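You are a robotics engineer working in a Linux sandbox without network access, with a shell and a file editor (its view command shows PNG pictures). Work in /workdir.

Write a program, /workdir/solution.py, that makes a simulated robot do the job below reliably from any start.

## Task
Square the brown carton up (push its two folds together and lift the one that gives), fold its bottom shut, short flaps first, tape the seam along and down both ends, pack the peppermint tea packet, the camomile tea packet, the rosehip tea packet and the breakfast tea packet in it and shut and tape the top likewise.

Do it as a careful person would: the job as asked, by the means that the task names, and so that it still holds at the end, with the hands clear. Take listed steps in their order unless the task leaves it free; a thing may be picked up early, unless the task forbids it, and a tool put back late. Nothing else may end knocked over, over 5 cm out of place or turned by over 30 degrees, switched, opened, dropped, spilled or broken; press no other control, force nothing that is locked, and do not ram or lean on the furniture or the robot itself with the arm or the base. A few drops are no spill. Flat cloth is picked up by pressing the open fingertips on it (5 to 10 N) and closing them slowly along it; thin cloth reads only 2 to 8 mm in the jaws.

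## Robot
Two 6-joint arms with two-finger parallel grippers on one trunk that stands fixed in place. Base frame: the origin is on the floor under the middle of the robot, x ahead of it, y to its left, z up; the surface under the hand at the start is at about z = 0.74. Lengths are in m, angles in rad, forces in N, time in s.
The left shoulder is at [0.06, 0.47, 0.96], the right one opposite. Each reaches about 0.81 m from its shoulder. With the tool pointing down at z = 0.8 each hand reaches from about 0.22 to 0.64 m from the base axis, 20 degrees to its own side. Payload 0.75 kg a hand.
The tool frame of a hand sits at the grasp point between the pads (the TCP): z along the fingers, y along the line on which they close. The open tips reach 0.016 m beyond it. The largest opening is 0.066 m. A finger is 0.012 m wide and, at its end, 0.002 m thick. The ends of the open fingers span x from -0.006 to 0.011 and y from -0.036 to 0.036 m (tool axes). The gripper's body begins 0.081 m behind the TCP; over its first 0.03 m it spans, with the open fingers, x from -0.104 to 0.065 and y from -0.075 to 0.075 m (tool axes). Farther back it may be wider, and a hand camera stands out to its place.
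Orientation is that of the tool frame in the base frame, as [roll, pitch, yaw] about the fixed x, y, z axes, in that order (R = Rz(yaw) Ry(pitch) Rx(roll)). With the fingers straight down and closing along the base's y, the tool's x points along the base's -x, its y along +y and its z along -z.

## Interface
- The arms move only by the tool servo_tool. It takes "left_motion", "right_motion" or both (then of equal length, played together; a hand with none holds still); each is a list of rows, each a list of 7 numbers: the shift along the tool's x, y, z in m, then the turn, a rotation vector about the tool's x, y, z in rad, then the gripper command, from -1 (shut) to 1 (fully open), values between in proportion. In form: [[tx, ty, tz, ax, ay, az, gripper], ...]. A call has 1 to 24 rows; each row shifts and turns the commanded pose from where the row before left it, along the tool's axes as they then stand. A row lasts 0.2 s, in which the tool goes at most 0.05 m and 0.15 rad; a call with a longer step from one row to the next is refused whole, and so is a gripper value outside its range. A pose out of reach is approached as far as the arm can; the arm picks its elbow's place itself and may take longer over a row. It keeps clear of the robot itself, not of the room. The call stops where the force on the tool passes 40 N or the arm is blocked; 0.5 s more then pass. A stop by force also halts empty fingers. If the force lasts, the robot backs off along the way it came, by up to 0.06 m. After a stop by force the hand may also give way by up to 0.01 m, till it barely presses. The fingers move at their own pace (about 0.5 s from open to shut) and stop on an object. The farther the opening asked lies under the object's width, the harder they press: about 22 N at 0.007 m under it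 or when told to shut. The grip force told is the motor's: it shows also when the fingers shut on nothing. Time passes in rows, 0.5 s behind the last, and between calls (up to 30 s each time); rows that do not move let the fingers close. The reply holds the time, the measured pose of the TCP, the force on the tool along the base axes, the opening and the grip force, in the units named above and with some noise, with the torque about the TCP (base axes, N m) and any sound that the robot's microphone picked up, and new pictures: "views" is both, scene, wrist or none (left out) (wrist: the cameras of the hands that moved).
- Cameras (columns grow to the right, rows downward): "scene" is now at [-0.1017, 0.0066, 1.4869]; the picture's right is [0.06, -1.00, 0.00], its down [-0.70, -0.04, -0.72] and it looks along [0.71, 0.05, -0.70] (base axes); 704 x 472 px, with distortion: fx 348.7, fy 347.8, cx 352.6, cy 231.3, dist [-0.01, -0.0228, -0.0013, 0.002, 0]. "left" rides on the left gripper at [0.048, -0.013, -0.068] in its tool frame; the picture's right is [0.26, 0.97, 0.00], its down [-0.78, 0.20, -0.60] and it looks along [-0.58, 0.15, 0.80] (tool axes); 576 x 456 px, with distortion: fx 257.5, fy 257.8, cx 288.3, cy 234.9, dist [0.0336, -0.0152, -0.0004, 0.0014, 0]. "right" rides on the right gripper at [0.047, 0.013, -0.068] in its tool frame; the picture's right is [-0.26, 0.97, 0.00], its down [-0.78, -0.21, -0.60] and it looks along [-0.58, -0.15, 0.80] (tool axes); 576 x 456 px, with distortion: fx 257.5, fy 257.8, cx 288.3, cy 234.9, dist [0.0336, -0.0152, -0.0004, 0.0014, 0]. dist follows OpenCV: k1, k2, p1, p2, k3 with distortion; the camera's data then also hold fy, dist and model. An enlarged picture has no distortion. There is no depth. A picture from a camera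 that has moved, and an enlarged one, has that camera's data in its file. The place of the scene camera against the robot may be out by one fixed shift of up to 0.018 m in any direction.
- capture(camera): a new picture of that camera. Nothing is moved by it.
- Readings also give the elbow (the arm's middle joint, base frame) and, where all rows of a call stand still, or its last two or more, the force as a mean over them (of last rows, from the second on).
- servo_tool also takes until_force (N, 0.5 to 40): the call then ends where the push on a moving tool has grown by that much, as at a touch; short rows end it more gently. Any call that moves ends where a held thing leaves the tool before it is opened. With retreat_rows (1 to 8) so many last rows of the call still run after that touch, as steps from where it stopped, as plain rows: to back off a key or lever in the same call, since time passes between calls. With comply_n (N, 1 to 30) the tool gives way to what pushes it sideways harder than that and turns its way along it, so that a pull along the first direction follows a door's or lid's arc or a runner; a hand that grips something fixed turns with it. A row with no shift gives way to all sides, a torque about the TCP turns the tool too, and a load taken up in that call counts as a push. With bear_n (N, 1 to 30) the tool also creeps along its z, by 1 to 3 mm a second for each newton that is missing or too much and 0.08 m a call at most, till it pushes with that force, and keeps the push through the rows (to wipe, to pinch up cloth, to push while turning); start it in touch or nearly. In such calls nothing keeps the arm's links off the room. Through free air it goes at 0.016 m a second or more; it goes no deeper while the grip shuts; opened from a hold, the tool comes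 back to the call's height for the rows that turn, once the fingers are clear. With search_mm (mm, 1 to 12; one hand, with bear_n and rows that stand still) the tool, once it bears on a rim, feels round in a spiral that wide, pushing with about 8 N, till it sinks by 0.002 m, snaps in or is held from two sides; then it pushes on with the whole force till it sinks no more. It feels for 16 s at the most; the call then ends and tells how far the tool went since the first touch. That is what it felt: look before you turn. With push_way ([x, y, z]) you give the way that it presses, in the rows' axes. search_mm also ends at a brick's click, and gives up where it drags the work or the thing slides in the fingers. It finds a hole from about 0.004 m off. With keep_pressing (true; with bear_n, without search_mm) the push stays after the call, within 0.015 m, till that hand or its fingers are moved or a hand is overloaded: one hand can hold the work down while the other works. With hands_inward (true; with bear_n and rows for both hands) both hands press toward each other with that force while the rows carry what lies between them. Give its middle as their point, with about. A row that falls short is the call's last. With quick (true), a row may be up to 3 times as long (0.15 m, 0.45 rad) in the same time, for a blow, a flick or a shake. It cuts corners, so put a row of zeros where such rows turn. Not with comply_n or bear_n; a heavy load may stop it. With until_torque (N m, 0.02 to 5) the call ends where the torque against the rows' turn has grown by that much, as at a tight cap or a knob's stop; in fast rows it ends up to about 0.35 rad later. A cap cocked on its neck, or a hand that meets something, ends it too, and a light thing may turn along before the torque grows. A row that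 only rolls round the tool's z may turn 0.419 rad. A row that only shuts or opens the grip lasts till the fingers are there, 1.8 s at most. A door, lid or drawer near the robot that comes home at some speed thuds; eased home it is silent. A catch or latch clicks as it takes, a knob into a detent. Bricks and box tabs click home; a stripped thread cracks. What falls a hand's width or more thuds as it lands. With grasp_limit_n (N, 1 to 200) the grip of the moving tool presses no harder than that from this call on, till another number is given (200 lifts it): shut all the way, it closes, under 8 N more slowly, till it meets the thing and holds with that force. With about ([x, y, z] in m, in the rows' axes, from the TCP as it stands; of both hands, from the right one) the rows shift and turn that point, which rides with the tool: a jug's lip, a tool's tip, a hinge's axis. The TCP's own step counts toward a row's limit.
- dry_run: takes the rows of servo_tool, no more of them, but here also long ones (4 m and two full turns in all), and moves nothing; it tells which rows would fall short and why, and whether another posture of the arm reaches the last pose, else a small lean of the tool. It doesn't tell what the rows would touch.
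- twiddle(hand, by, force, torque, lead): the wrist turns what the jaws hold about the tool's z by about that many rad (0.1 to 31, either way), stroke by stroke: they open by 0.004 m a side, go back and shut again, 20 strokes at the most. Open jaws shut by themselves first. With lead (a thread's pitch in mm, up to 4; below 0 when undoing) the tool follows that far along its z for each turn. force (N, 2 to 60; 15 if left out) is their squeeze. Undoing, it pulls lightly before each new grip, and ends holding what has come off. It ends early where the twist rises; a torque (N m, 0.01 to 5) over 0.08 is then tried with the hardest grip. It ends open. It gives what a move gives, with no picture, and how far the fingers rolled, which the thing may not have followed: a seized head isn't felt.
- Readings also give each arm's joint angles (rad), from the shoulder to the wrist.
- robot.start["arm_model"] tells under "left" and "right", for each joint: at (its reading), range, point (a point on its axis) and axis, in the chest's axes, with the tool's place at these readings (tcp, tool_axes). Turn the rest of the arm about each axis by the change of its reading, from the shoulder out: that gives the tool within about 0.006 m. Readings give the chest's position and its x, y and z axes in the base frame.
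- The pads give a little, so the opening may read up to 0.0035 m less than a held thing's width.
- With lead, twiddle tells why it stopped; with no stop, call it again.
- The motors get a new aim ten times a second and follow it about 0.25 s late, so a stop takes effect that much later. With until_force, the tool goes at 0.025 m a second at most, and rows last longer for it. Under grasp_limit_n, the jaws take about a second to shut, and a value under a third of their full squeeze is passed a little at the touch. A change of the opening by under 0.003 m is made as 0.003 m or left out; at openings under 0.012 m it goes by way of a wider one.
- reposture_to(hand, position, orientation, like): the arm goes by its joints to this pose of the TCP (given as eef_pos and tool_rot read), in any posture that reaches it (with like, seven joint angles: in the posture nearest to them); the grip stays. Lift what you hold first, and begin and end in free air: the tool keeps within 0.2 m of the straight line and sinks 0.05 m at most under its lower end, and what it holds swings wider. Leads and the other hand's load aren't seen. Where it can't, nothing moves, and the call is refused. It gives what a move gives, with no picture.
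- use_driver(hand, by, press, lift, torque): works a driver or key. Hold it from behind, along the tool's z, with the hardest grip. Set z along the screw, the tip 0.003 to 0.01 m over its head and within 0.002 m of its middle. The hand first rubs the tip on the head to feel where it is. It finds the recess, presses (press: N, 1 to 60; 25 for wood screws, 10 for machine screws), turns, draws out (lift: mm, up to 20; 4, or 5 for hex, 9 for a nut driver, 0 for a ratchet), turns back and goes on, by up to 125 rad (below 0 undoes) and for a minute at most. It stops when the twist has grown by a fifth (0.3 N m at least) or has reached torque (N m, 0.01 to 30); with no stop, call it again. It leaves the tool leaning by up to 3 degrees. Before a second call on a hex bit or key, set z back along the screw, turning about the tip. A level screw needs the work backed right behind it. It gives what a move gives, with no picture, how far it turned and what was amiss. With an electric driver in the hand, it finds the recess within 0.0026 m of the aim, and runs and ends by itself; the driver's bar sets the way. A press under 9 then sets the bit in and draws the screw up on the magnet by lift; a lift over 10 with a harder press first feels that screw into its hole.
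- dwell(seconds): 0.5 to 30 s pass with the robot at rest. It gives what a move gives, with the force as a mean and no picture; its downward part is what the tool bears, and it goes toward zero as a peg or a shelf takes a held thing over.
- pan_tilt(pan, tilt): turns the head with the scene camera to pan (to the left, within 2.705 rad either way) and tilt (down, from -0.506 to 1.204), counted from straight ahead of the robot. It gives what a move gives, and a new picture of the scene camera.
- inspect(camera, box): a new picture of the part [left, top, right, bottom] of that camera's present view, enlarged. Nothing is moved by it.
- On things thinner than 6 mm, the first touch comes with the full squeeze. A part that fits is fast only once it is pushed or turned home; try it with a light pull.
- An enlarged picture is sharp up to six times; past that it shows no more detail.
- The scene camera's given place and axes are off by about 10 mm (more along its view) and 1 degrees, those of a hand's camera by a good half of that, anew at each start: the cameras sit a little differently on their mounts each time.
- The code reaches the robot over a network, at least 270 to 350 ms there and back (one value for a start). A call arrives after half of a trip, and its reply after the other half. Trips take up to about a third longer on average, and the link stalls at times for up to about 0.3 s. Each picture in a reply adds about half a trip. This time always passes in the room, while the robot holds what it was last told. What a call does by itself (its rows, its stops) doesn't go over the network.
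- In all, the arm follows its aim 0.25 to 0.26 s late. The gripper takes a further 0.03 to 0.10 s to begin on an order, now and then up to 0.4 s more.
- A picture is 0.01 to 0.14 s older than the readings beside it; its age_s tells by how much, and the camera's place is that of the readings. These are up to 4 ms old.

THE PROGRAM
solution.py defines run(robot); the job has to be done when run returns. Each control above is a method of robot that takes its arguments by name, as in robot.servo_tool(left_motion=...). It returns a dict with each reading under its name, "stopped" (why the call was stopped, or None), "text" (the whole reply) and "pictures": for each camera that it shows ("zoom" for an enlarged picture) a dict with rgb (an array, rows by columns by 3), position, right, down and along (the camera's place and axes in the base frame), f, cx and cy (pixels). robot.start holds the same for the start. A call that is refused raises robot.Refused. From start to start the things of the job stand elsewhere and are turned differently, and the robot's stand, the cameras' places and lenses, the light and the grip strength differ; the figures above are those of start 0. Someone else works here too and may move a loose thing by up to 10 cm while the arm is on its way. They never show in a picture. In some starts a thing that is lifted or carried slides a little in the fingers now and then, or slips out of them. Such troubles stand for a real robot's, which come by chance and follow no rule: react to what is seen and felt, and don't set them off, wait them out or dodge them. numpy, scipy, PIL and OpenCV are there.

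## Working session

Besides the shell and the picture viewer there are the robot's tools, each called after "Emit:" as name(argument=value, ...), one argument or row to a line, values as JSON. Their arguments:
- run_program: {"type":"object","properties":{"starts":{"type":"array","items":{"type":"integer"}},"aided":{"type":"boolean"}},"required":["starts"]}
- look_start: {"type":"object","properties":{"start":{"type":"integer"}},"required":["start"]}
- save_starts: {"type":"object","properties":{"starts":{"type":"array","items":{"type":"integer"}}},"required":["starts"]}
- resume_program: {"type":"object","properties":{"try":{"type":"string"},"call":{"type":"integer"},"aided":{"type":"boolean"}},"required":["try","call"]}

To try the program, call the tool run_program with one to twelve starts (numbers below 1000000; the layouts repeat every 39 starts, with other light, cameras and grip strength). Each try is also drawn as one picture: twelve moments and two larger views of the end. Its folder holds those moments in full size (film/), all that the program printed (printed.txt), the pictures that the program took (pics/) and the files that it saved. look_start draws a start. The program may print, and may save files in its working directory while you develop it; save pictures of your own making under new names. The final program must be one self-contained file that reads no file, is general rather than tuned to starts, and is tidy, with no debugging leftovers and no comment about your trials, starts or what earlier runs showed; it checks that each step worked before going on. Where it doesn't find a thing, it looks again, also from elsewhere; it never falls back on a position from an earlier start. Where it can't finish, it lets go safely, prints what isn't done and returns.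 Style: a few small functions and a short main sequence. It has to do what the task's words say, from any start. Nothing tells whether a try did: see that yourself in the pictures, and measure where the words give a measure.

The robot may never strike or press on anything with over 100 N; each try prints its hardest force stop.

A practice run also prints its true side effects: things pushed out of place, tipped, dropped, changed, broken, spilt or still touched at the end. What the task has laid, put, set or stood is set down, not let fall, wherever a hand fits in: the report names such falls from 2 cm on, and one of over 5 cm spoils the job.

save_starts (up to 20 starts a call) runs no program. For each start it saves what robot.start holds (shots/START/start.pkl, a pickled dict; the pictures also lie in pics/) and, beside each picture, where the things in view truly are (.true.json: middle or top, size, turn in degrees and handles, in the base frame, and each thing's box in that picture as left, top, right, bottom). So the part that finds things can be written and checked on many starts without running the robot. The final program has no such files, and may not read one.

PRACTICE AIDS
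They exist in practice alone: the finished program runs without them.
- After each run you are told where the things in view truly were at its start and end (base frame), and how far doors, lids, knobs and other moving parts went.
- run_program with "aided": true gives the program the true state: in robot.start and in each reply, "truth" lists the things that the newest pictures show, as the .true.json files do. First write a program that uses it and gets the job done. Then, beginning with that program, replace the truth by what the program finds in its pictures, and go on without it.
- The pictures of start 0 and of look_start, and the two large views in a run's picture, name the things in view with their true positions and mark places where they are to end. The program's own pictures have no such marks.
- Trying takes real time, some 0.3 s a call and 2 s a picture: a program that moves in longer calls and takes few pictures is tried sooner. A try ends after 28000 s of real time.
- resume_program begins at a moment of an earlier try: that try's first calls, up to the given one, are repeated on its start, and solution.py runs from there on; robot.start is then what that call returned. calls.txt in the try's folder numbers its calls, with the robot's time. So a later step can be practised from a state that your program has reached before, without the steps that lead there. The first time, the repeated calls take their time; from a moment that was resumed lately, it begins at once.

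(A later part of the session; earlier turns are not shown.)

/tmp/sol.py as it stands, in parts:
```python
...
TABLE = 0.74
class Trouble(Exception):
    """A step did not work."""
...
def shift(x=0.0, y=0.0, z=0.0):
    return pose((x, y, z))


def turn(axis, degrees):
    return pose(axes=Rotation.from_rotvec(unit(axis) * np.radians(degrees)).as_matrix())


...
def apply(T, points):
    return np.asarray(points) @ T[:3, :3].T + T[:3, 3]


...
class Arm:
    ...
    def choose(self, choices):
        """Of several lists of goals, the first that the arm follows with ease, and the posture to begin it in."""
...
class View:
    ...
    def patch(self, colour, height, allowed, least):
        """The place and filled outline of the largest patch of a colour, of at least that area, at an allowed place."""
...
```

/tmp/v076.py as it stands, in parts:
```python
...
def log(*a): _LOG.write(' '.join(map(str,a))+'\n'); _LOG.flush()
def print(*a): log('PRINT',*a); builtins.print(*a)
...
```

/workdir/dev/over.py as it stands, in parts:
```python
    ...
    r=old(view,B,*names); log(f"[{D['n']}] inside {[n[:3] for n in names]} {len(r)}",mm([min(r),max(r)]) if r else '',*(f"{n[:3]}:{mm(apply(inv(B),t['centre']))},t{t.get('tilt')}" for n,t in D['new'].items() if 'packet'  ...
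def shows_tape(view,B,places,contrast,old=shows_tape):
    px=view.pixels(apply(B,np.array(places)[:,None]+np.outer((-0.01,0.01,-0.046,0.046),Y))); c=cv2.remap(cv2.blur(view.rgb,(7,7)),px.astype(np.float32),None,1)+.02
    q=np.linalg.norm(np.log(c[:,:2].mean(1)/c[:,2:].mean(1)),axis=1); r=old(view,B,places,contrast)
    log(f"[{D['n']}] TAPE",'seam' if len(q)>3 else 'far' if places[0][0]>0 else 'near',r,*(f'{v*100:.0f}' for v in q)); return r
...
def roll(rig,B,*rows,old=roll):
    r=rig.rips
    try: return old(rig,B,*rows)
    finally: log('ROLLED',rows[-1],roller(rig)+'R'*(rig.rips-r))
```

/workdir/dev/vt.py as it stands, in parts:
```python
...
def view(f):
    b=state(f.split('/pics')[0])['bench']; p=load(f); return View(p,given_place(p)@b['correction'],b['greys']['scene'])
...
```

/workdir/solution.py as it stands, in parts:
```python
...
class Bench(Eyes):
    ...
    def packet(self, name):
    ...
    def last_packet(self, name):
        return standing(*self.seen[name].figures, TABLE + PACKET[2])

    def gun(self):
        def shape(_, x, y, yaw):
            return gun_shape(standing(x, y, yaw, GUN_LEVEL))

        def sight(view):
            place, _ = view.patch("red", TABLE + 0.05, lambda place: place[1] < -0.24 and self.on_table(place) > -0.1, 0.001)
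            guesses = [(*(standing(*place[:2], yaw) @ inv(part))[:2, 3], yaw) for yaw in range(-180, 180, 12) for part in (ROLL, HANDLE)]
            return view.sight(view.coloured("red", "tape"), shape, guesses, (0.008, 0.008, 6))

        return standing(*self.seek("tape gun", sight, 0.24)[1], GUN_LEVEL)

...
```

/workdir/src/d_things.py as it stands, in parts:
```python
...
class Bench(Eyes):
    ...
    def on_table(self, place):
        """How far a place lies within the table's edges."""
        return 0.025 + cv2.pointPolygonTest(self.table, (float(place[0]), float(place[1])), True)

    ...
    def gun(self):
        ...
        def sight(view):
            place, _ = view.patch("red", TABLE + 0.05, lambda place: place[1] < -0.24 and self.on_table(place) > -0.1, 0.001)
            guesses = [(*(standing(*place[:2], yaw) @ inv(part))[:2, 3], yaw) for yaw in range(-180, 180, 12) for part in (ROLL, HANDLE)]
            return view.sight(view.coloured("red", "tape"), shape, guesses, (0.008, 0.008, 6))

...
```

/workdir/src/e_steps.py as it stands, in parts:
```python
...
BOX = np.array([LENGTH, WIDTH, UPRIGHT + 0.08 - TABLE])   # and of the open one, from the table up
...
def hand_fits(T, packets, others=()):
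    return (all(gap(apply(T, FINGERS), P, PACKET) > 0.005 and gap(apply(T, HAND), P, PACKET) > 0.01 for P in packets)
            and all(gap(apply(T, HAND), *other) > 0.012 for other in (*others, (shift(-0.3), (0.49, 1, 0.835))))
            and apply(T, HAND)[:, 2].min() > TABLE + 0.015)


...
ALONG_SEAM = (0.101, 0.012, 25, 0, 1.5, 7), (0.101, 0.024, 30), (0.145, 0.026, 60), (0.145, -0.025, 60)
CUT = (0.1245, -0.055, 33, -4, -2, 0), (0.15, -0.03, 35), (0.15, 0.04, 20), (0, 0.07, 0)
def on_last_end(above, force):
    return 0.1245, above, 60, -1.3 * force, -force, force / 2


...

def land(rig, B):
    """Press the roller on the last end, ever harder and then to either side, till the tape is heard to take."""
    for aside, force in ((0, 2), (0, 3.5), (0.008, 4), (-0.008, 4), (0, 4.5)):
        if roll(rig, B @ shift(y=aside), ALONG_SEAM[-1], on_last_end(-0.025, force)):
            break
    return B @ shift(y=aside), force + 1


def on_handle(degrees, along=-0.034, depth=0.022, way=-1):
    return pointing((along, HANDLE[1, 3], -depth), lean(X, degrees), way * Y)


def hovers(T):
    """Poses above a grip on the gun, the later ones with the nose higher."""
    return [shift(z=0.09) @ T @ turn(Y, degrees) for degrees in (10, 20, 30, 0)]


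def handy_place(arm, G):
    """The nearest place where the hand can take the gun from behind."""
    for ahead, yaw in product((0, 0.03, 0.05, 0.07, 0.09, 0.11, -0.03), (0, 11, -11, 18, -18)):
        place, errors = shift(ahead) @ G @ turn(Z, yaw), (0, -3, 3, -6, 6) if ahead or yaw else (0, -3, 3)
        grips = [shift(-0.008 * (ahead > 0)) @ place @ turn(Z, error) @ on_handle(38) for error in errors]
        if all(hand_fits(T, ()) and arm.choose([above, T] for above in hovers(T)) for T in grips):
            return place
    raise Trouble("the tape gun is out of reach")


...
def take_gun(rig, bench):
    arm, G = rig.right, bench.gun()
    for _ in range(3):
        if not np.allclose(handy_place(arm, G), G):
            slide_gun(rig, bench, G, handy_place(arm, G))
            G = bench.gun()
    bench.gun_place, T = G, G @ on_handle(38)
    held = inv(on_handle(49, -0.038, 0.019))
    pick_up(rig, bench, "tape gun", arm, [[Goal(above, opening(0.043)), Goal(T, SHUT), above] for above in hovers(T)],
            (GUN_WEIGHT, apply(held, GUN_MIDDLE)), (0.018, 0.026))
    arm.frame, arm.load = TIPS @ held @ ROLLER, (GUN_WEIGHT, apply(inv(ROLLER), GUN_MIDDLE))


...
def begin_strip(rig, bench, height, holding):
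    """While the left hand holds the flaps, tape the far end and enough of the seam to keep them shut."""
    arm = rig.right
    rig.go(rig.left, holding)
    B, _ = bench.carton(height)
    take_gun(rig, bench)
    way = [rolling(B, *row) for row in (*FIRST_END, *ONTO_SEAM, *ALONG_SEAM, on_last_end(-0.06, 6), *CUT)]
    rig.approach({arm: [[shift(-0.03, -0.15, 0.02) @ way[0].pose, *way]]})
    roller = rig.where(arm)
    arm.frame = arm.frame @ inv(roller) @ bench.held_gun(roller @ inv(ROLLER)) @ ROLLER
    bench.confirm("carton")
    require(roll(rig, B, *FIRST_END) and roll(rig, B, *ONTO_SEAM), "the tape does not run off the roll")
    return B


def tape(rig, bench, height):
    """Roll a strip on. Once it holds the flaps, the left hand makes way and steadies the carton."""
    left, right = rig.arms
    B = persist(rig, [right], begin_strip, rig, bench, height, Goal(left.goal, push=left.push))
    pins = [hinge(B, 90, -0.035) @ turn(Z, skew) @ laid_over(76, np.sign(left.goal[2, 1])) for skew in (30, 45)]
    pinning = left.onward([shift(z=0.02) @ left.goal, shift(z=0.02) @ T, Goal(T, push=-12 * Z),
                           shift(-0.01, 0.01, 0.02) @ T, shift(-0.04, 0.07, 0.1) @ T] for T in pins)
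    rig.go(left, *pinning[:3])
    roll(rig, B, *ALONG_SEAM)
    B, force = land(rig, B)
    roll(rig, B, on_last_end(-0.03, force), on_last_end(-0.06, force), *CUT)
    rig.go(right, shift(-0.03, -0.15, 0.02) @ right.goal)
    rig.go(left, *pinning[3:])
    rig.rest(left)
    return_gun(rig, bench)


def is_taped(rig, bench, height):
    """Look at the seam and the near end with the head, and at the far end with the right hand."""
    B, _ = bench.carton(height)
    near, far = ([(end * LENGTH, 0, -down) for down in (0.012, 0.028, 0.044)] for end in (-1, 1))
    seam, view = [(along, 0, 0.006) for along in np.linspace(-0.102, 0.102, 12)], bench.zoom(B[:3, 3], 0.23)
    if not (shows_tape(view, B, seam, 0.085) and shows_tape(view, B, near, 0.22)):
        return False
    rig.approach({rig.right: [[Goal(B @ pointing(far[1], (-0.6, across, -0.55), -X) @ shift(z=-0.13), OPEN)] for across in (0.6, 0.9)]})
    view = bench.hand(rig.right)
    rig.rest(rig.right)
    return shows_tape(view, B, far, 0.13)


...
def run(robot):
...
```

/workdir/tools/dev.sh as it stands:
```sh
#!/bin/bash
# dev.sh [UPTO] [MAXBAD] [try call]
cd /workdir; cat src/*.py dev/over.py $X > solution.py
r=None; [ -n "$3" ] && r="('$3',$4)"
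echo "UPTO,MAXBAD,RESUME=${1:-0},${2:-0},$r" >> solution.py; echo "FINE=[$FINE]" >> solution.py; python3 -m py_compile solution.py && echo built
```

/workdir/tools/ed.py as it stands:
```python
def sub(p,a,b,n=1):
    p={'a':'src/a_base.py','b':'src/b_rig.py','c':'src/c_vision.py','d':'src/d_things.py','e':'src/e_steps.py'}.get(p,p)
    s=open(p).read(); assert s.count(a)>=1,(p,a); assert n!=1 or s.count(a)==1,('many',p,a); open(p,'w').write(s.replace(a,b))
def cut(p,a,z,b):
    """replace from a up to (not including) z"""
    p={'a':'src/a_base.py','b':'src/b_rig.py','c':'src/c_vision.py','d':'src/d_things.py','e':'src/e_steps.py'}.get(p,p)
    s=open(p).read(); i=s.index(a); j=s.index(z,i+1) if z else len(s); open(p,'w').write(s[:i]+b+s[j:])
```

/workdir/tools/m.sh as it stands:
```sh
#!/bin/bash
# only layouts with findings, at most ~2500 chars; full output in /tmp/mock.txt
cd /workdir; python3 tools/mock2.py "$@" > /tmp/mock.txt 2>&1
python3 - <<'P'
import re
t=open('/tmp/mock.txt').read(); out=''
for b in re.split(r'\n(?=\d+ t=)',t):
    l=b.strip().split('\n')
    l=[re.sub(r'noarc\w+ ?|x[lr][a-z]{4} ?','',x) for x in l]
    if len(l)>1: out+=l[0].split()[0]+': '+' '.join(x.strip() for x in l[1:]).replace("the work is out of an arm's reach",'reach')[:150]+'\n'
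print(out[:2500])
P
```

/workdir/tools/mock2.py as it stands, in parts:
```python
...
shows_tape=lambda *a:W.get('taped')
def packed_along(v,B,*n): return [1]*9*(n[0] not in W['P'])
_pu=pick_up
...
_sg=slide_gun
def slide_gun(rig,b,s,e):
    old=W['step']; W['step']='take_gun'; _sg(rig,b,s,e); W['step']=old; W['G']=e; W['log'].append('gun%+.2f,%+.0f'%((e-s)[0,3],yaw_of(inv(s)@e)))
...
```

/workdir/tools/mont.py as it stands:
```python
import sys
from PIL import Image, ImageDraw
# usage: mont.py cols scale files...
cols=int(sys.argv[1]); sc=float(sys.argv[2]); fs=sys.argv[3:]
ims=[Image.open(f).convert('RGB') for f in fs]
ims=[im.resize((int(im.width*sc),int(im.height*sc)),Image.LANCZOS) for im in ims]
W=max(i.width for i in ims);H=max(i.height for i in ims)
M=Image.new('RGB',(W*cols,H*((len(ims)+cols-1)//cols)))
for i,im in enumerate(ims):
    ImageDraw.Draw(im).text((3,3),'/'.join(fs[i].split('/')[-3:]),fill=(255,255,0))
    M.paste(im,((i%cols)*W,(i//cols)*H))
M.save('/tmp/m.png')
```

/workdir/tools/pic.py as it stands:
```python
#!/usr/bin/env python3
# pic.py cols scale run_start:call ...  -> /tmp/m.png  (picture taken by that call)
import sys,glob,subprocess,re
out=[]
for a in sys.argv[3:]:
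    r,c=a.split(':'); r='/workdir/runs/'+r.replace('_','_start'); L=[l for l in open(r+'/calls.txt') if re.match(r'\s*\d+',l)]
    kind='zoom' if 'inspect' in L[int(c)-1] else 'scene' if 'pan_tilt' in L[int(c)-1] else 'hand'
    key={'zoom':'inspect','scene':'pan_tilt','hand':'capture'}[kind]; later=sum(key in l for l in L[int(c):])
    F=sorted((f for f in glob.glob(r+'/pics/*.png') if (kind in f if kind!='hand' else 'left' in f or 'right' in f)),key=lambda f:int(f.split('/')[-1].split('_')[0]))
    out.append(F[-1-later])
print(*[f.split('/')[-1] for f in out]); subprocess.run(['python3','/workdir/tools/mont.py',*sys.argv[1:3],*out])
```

View /tmp/m.png

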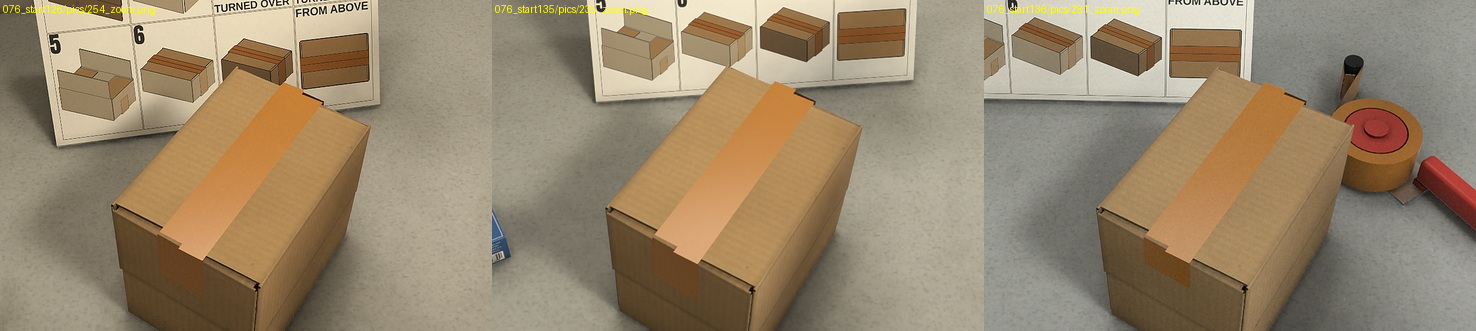

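```bash
cd /workdir && for s in 126 135 136; do grep -h "TAPE near" runs/076_start$s/log.txt | head -4 | tr '\n' ' '; echo; done; python3 - <<'P'
import subprocess,re,cv2,numpy as np
rows=[]
for s in (126,135,136):
    c=[int(m) for m in re.findall(r'\[(\d+)\] TAPE near',open(f'runs/076_start{s}/log.txt').read())]
    names=subprocess.run(['python3','tools/pic.py','2','1',f'076_{s}:{c[1]}',f'076_{s}:{c[3]}'],capture_output=True,text=True).stdout.split()[:2]
    rows.append(np.vstack([cv2.resize(cv2.imread(f'runs/076_start{s}/pics/{n}')[315:455,180:350],None,fx=2,fy=2) for n in names]))
cv2.imwrite('/tmp/m.png',np.clip(np.hstack(rows)*1.7,0,255))
P
echo; grep -h "TAPE near" runs/07[2456]*/log.txt | awk '{print $4,$5,$6,$7}' | sort -k3,3n | awk '{printf "%s%s,%s,%s ",substr($1,1,1),$2,$3,$4}'
```

```text
[142] TAPE near False 3 1 1 [217] TAPE near False 26 25 21 [224] TAPE near False 27 23 21 [267] TAPE near True 34 28 24 
[140] TAPE near False 16 1 1 [200] TAPE near False 32 24 21 [207] TAPE near False 31 23 20 [249] TAPE near True 37 28 24 
[169] TAPE near False 8 1 1 [242] TAPE near False 62 58 18 [249] TAPE near False 64 58 13 [291] TAPE near True 65 58 61 

F10,0,0 F7,0,2 F0,1,61 F1,1,1 F1,1,2 F1,1,23 F16,1,1 F2,1,1 F3,1,1 F3,1,1 F5,1,24 F6,1,1 F6,1,5 F7,1,1 F7,1,2 F7,1,2 F8,1,1 F8,1,1 F1,2,0 F1,2,35 F10,2,2 F11,2,2 F14,2,1 F2,2,0 F2,2,3 F2,2,63 F4,2,1 F5,2,1 F5,2,2 F5,2,2 F6,2,1 F6,2,3 F9,2,3 F0,3,1 F0,3,18 F1,3,34 F10,3,3 F10,3,4 F3,3,23 F3,3,5 F4,3,23 F4,3,4 F6,3,1 F7,3,15 F8,3,1 F0,4,26 F1,4,25 F1,4,5 F2,4,24 F4,4,2 F1,5,16 F2,5,25 F2,5,30 F3,5,28 F2,6,18 F2,6,21 F3,6,51 F5,6,22 F1,7,24 F27,23,21 F31,23,20 F26,24,3 F32,24,21 T29,24,22 F24,25,3 F26,25,21 T34,27,23 T34,28,24 T37,28,24 T39,31,32 T40,31,35 T40,32,32 T41,34,30 T44,34,29 T44,35,29 T45,35,29 T39,36,32 T41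,36,34 T42,36,34 T44,36,33 T43,37,33 T44,37,31 T46,37,33 T45,38,34 T48,38,33 T49,38,32 T48,39,33 T48,39,33 T48,39,36 T45,40,33 T45,40,35 T47,40,35 T44,41,39 T48,41,34 T48,41,36 T48,41,39 T49,41,37 T46,42,38 T48,42,37 T49,43,38 F49,44,8 T46,44,38 T54,44,38 T51,45,39 T56,45,41 F47,46,5 T54,46,44 T55,46,41 T57,46,38 T49,47,47 T52,47,40 T53,47,41 T54,47,41 T58,47,38 T55,49,45 T56,49,42 T53,50,48 T55,50,45 T57,50,43 T57,50,44 T56,51,48 T57,51,46 T63,51,49 T65,51,42 T58,52,53 T59,52,53 T60,52,42 T61,52,41 T57,53,37 T61,54,45 T63,55,39 T64,55,46 T59,56,46 T64,56,49 T65,56,43 F62,58,18 F64,58,13 T65,58,50 T65,58,61 T62,60,57 T66,60,54 T66,60,56 T70,60,49 T72,60,52 T68,61,56 T65,62,67 T67,63,57 T69,63,53 T71,63,58 T75,64,56 T76,65,55 T70,66,62 T72,66,62 T77,67,52 T73,69,67 T76,69,56 T80,69,70 T75,71,68 T71,72,67 T77,74,69 T75,75,72 F81,76,10 F79,77,8 T79,78,74 T89,89,69 [ WARN:0@1.575] global loadsave.cpp:1063 imwrite_ Unsupported depth image for selected encoder is fallbacked to CV_8U.
```

View /tmp/m.png

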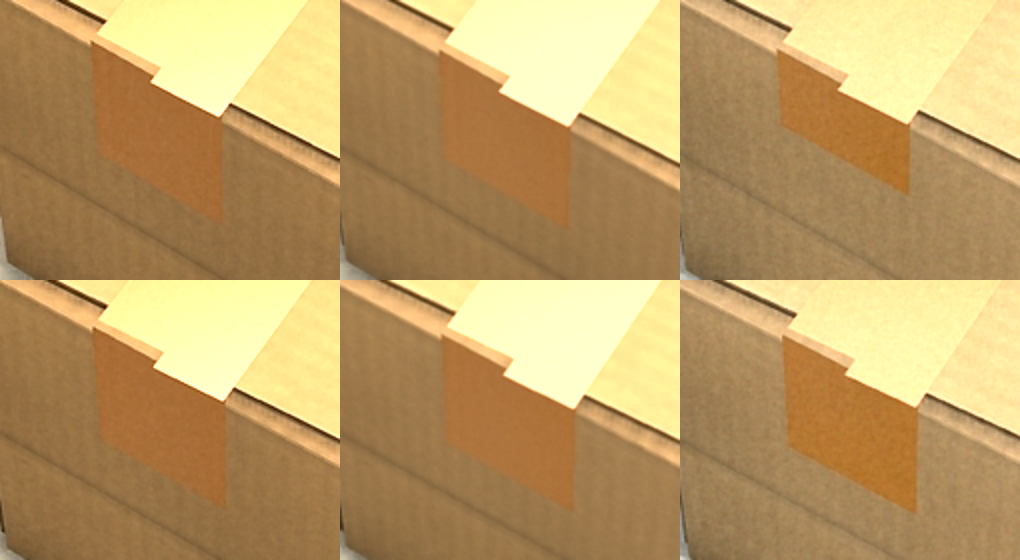

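```bash
cd /workdir && python3 - <<'P'
import glob,re,collections
far=[];seam=[]
for f in sorted(glob.glob('runs/07[2456]*/log.txt')):
    L=open(f).read().split('\n')
    for i,l in enumerate(L):
        if 'TAPE far' in l: v=list(map(int,l.split()[4:])); far.append((min(v),max(v)))
        if 'TAPE near' in l and int(l.split()[5])>15: seam.append(min(map(int,L[i-1].split()[4:])))
print('far',sorted(far)[:12],sorted(round(a/b,2) for a,b in far)[:8],'seam',sorted(seam)[:14],len(far))
C=collections.defaultdict(list);F=collections.Counter()
for f in sorted(glob.glob('runs/076*/log.txt')):
    h=[]
    for l in open(f):
        if l.startswith('==='): st='B' if ' 8 ' in l[:7] else 'T'
        if m:=re.search(r"heard: ([a-z, ]+)",l): h+=[w[0] for w in m[1].split(', ')]+['|']
        if l.startswith('ROLLED'):
            if '(0, 0.07' in l: C[st+' '+''.join(h)].append(f[14:17])
            if '(-0.13,' in l: F[st+' '+''.join(h)]+=1
            h=[]
for k in sorted(C): print(k,*C[k])
print(F)
P
```

```text
far [(16, 23), (16, 26), (16, 32), (17, 26), (17, 28), (19, 33), (19, 34), (20, 27), (20, 28), (20, 35), (21, 32), (21, 33)] [0.38, 0.39, 0.44, 0.45, 0.45, 0.5, 0.55, 0.56] seam [2, 3, 11, 12, 12, 12, 12, 12, 12, 12, 12, 12, 12, 12] 94
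B rs| 126 126 128 129 130 131 132 133 134 135 135 136 137 138
B s| 136
T rsrsrs| 132 135 138
T rsrs| 129 130 131 134
T rs| 128 133 137
T s| 126 136
Counter({'B r|r|': 15, 'T rsr|r|': 11, 'T t|rsr|r|': 1})
```

```bash
cd /workdir && grep -h "ROLLED (0.1245" runs/076*/log.txt | grep "R$" | sed 's/.*) (//; s/ t.* w/ /; s/)R*//' | tr '\n' ';'; echo; grep -h "ROLLED (0.1245" runs/076_start136/log.txt runs/076_start126/log.txt | sed 's/.*) (//'| tr '\n' ';'
```

```text
-130,-11,-28 23.7;-129,-11,-29 23.4;-124,-19,-29 23.7;-129,-4,-31 23.9;-123,-17,-29 23.9;-129,4,-24 22.5;-121,1,-17 21.9;-130,3,-18 22.1;-121,1,-13 22.1;-129,4,-19 22.0;-121,2,-14 22.2;-130,-3,-18 22.2;-121,-0,-15 21.8;-128,-1,-22 23.2;-121,-2,-20 23.2;-129,0,-18 22.1;-121,0,-15 21.9;-129,6,-14 22.0;-129,1,-17 22.0;-122,1,-14 21.9;-128,5,-18 22.3;-128,1,-19 22.3;-123,2,-17 22.1;-129,6,-20 22.4;-122,8,-15 23.2;-129,12,-21 22.1;-124,5,-16 22.1;
-128,5,-18 t61 w22.3)R;-128,1,-19 t61 w22.3)R;-123,2,-17 t62 w22.1)R;-128,-15,-22 t60 w22.5);-128,-17,-26 t59 w23.4);-130,-11,-28 t58 w23.7)R;-130,-8,-23 t60 w22.5);-129,-11,-29 t58 w23.4)R;-122,-0,-18 t62 w22.2);-124,-1,-23 t60 w23.1);-124,1,-25 t59 w24.0);-124,-19,-29 t58 w23.7)R;
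```

```bash
cd /workdir && python3 - <<'P'
exec(open('tools/ed.py').read())
cut('e','def land(rig, B):','def on_handle(','''def roll_down(rig, B):
    """Press the roller on the last end, ever harder and then to either side, till the tape is heard to take and to run on."""
    taken = False
    for aside, force in ((0, 2.5), (0.003, 4), (0.009, 4.5), (-0.007, 4.5), (0.003, 5.5)):
        end = B @ shift(y=aside)
        taken |= roll(rig, end, ALONG_SEAM[-1], on_last_end(-0.025, force))
        if taken and roll(rig, end, on_last_end(-0.03, force + 1), on_last_end(-0.065, force + 1)):
            break
    roll(rig, end, on_last_end(-0.065, force + 1), *CUT)


''')
sub('e','''    B, force = land(rig, B)
    roll(rig, B, on_last_end(-0.03, force), on_last_end(-0.06, force), *CUT)
''','''    roll_down(rig, B)
''')
sub('e','on_last_end(-0.06, 6), *CUT','on_last_end(-0.065, 6.5), *CUT')
cut('d','def shows_tape(','def packed_along','''def shows_tape(view, B, places, evenness=0.0):
    """Whether the carton's colour at each of these places differs from that to either side, or is lost in glare."""
    pixels = view.pixels(apply(B, np.array(places)[:, None] + np.outer((-0.01, 0.01, -0.046, 0.046), Y)))
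    colours = cv2.remap(cv2.blur(view.rgb, (7, 7)), pixels.astype(np.float32), None, cv2.INTER_LINEAR) + 0.02
    strip, sides = colours[:, :2].mean(1), colours[:, 2:].mean(1)
    contrast = np.linalg.norm(np.log(strip / sides), axis=1)
    return np.all((contrast > max(0.085, evenness * contrast.max())) | (strip[:, 0] > view.rgb[..., 0].max()))


''')
sub('e','shows_tape(view, B, seam, 0.085) and shows_tape(view, B, near, 0.22)','shows_tape(view, B, seam) and shows_tape(view, B, near, 0.45)')
sub('e','shows_tape(view, B, far, 0.13)','shows_tape(view, B, far, 0.28)')
sub('dev/over.py','def shows_tape(view,B,places,contrast,old','def shows_tape(view,B,places,contrast=0,old')
P
grep -h -B1 "TAPE near True" runs/07[2456]*/log.txt | grep seam | awk '{m=999; for(i=5;i<=NF;i++) if($i<m) m=$i; if(m<12) print}'; grep -n "shows_tape\|rip" tools/mock2.py | cut -c1-160
```

```text
[210] TAPE seam True 12 6 2 9 15 22 27 32 38 43 44 49
[436] TAPE seam True 12 10 3 8 14 21 27 34 39 41 44 50
[221] TAPE seam True 14 11 16 22 27 34 39 42 46 49 50 60
11:        def f(**k): s.t+=0.9+0.2*len(k.get('left_motion',k.get('right_motion',[]))); return dict(s.start,text='rip',stopped=None)
14:Rig.width=lambda s,a: 0.046 if a.load[0]==.3 else (0.022 if W['step'] in('seal','take_gun','begin_strip') else 0.002) if a.grip==SHUT else (a.grip+1)*.033
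21:    if L.load[0]==.3 and L.grip==SHUT and not W['held'] and W['P']:
23:    elif L.grip!=SHUT and W['held']:
30:        P={a:ap(a,states[a][k][0] if a in states else a.joints,a.grip) for a in s.arms}
36:        if W['step']=='stand_up' and s.right.load[0] and s.right.grip==SHUT:
41:            if a.load[0]<1.5 and (sweep or W['step'] not in('seal','take_gun','begin_strip')): note(h+'gun',min(bg(A,W['G'],(-.015,-.045,-.03),(.09,.06,.03))
59:shows_tape=lambda *a:W.get('taped')
78:    W['box']=seen(b,'carton',pose((*W['at'][:2,3],h),W['at'][:3,:3])); W['shut']=sys._getframe(1).f_code.co_name in('begin_strip','turn_over') or W.get('tape
106:        for x in rig.arms: x.joints=REST.copy(); x.aim=x.nominal(REST); x.frame=TIPS; x.load=EMPTY; x.push=np.zeros(3); x.grip=OPEN
```

```bash
cd /workdir && python3 - <<'P'
exec(open('tools/ed.py').read())
sub('d','(strip[:, 0] > view.rgb[..., 0].max())','(strip[:, 0] > 0.95 * view.rgb[..., 0].max())')
cut('e','def handy_place(','def slide_gun','''def handy_place(arm, bench, G):
    """A place near the gun, or else near its home, where the hand can take it from behind."""
    for near, ahead, yaw in product((G, bench.gun_home), (0, 0.03, 0.05, 0.07, 0.09, 0.11, -0.03), (0, 11, -11, 18, -18)):
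        place, errors = shift(ahead) @ near @ turn(Z, yaw), (0, -3, 3, -6, 6) if ahead or yaw else (0, -3, 3)
        grips = [shift(-0.008 * (ahead > 0)) @ place @ turn(Z, error) @ on_handle(38) for error in errors]
        if all(hand_fits(T, (), [(bench.station, BOX)]) and arm.choose([above, T] for above in hovers(T)) for T in grips):
            return place
    raise Trouble("the tape gun is out of reach")


''')
sub('e','''        if not np.allclose(handy_place(arm, G), G):
            slide_gun(rig, bench, G, handy_place(arm, G))
            G = bench.gun()
''','''        place = handy_place(arm, bench, G)
        if np.allclose(place, G):
            break
        slide_gun(rig, bench, G, place)
        G = bench.gun()
''')
sub('d','''            place, _ = view.patch("red", TABLE + 0.05, lambda place: place[1] < -0.24 and self.on_table(place) > -0.1, 0.001)
''','''            leftmost = -0.05 if self.obstacles else -0.24   # the red packet lies farther left than this
            place, _ = view.patch("red", TABLE + 0.05, lambda place: place[1] < leftmost and self.on_table(place) > -0.1, 0.001)
''')
P
grep -n handy tools/mock2.py dev/over.py | cut -c1-200
tools/m.sh; JIT=1 CHECK=0 tools/m.sh
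```

```text
(no output)
```

```bash
cd /workdir && python3 - <<'P'
exec(open('tools/ed.py').read())
sub('d','''            leftmost = -0.05 if self.obstacles else -0.24   # the red packet lies farther left than this
''','')
sub('d','''    def gun(self):
''','''    def gun(self):
        """The pose of the tape gun, which lies to the right of the red packet."""
        leftmost = self.last_packet("rosehip tea")[1, 3] - 0.15 if "rosehip tea" in self.seen else -0.24

''')
P
tools/dev.sh 0 9 && cp solution.py /tmp/v077.py
```

```text
built
```

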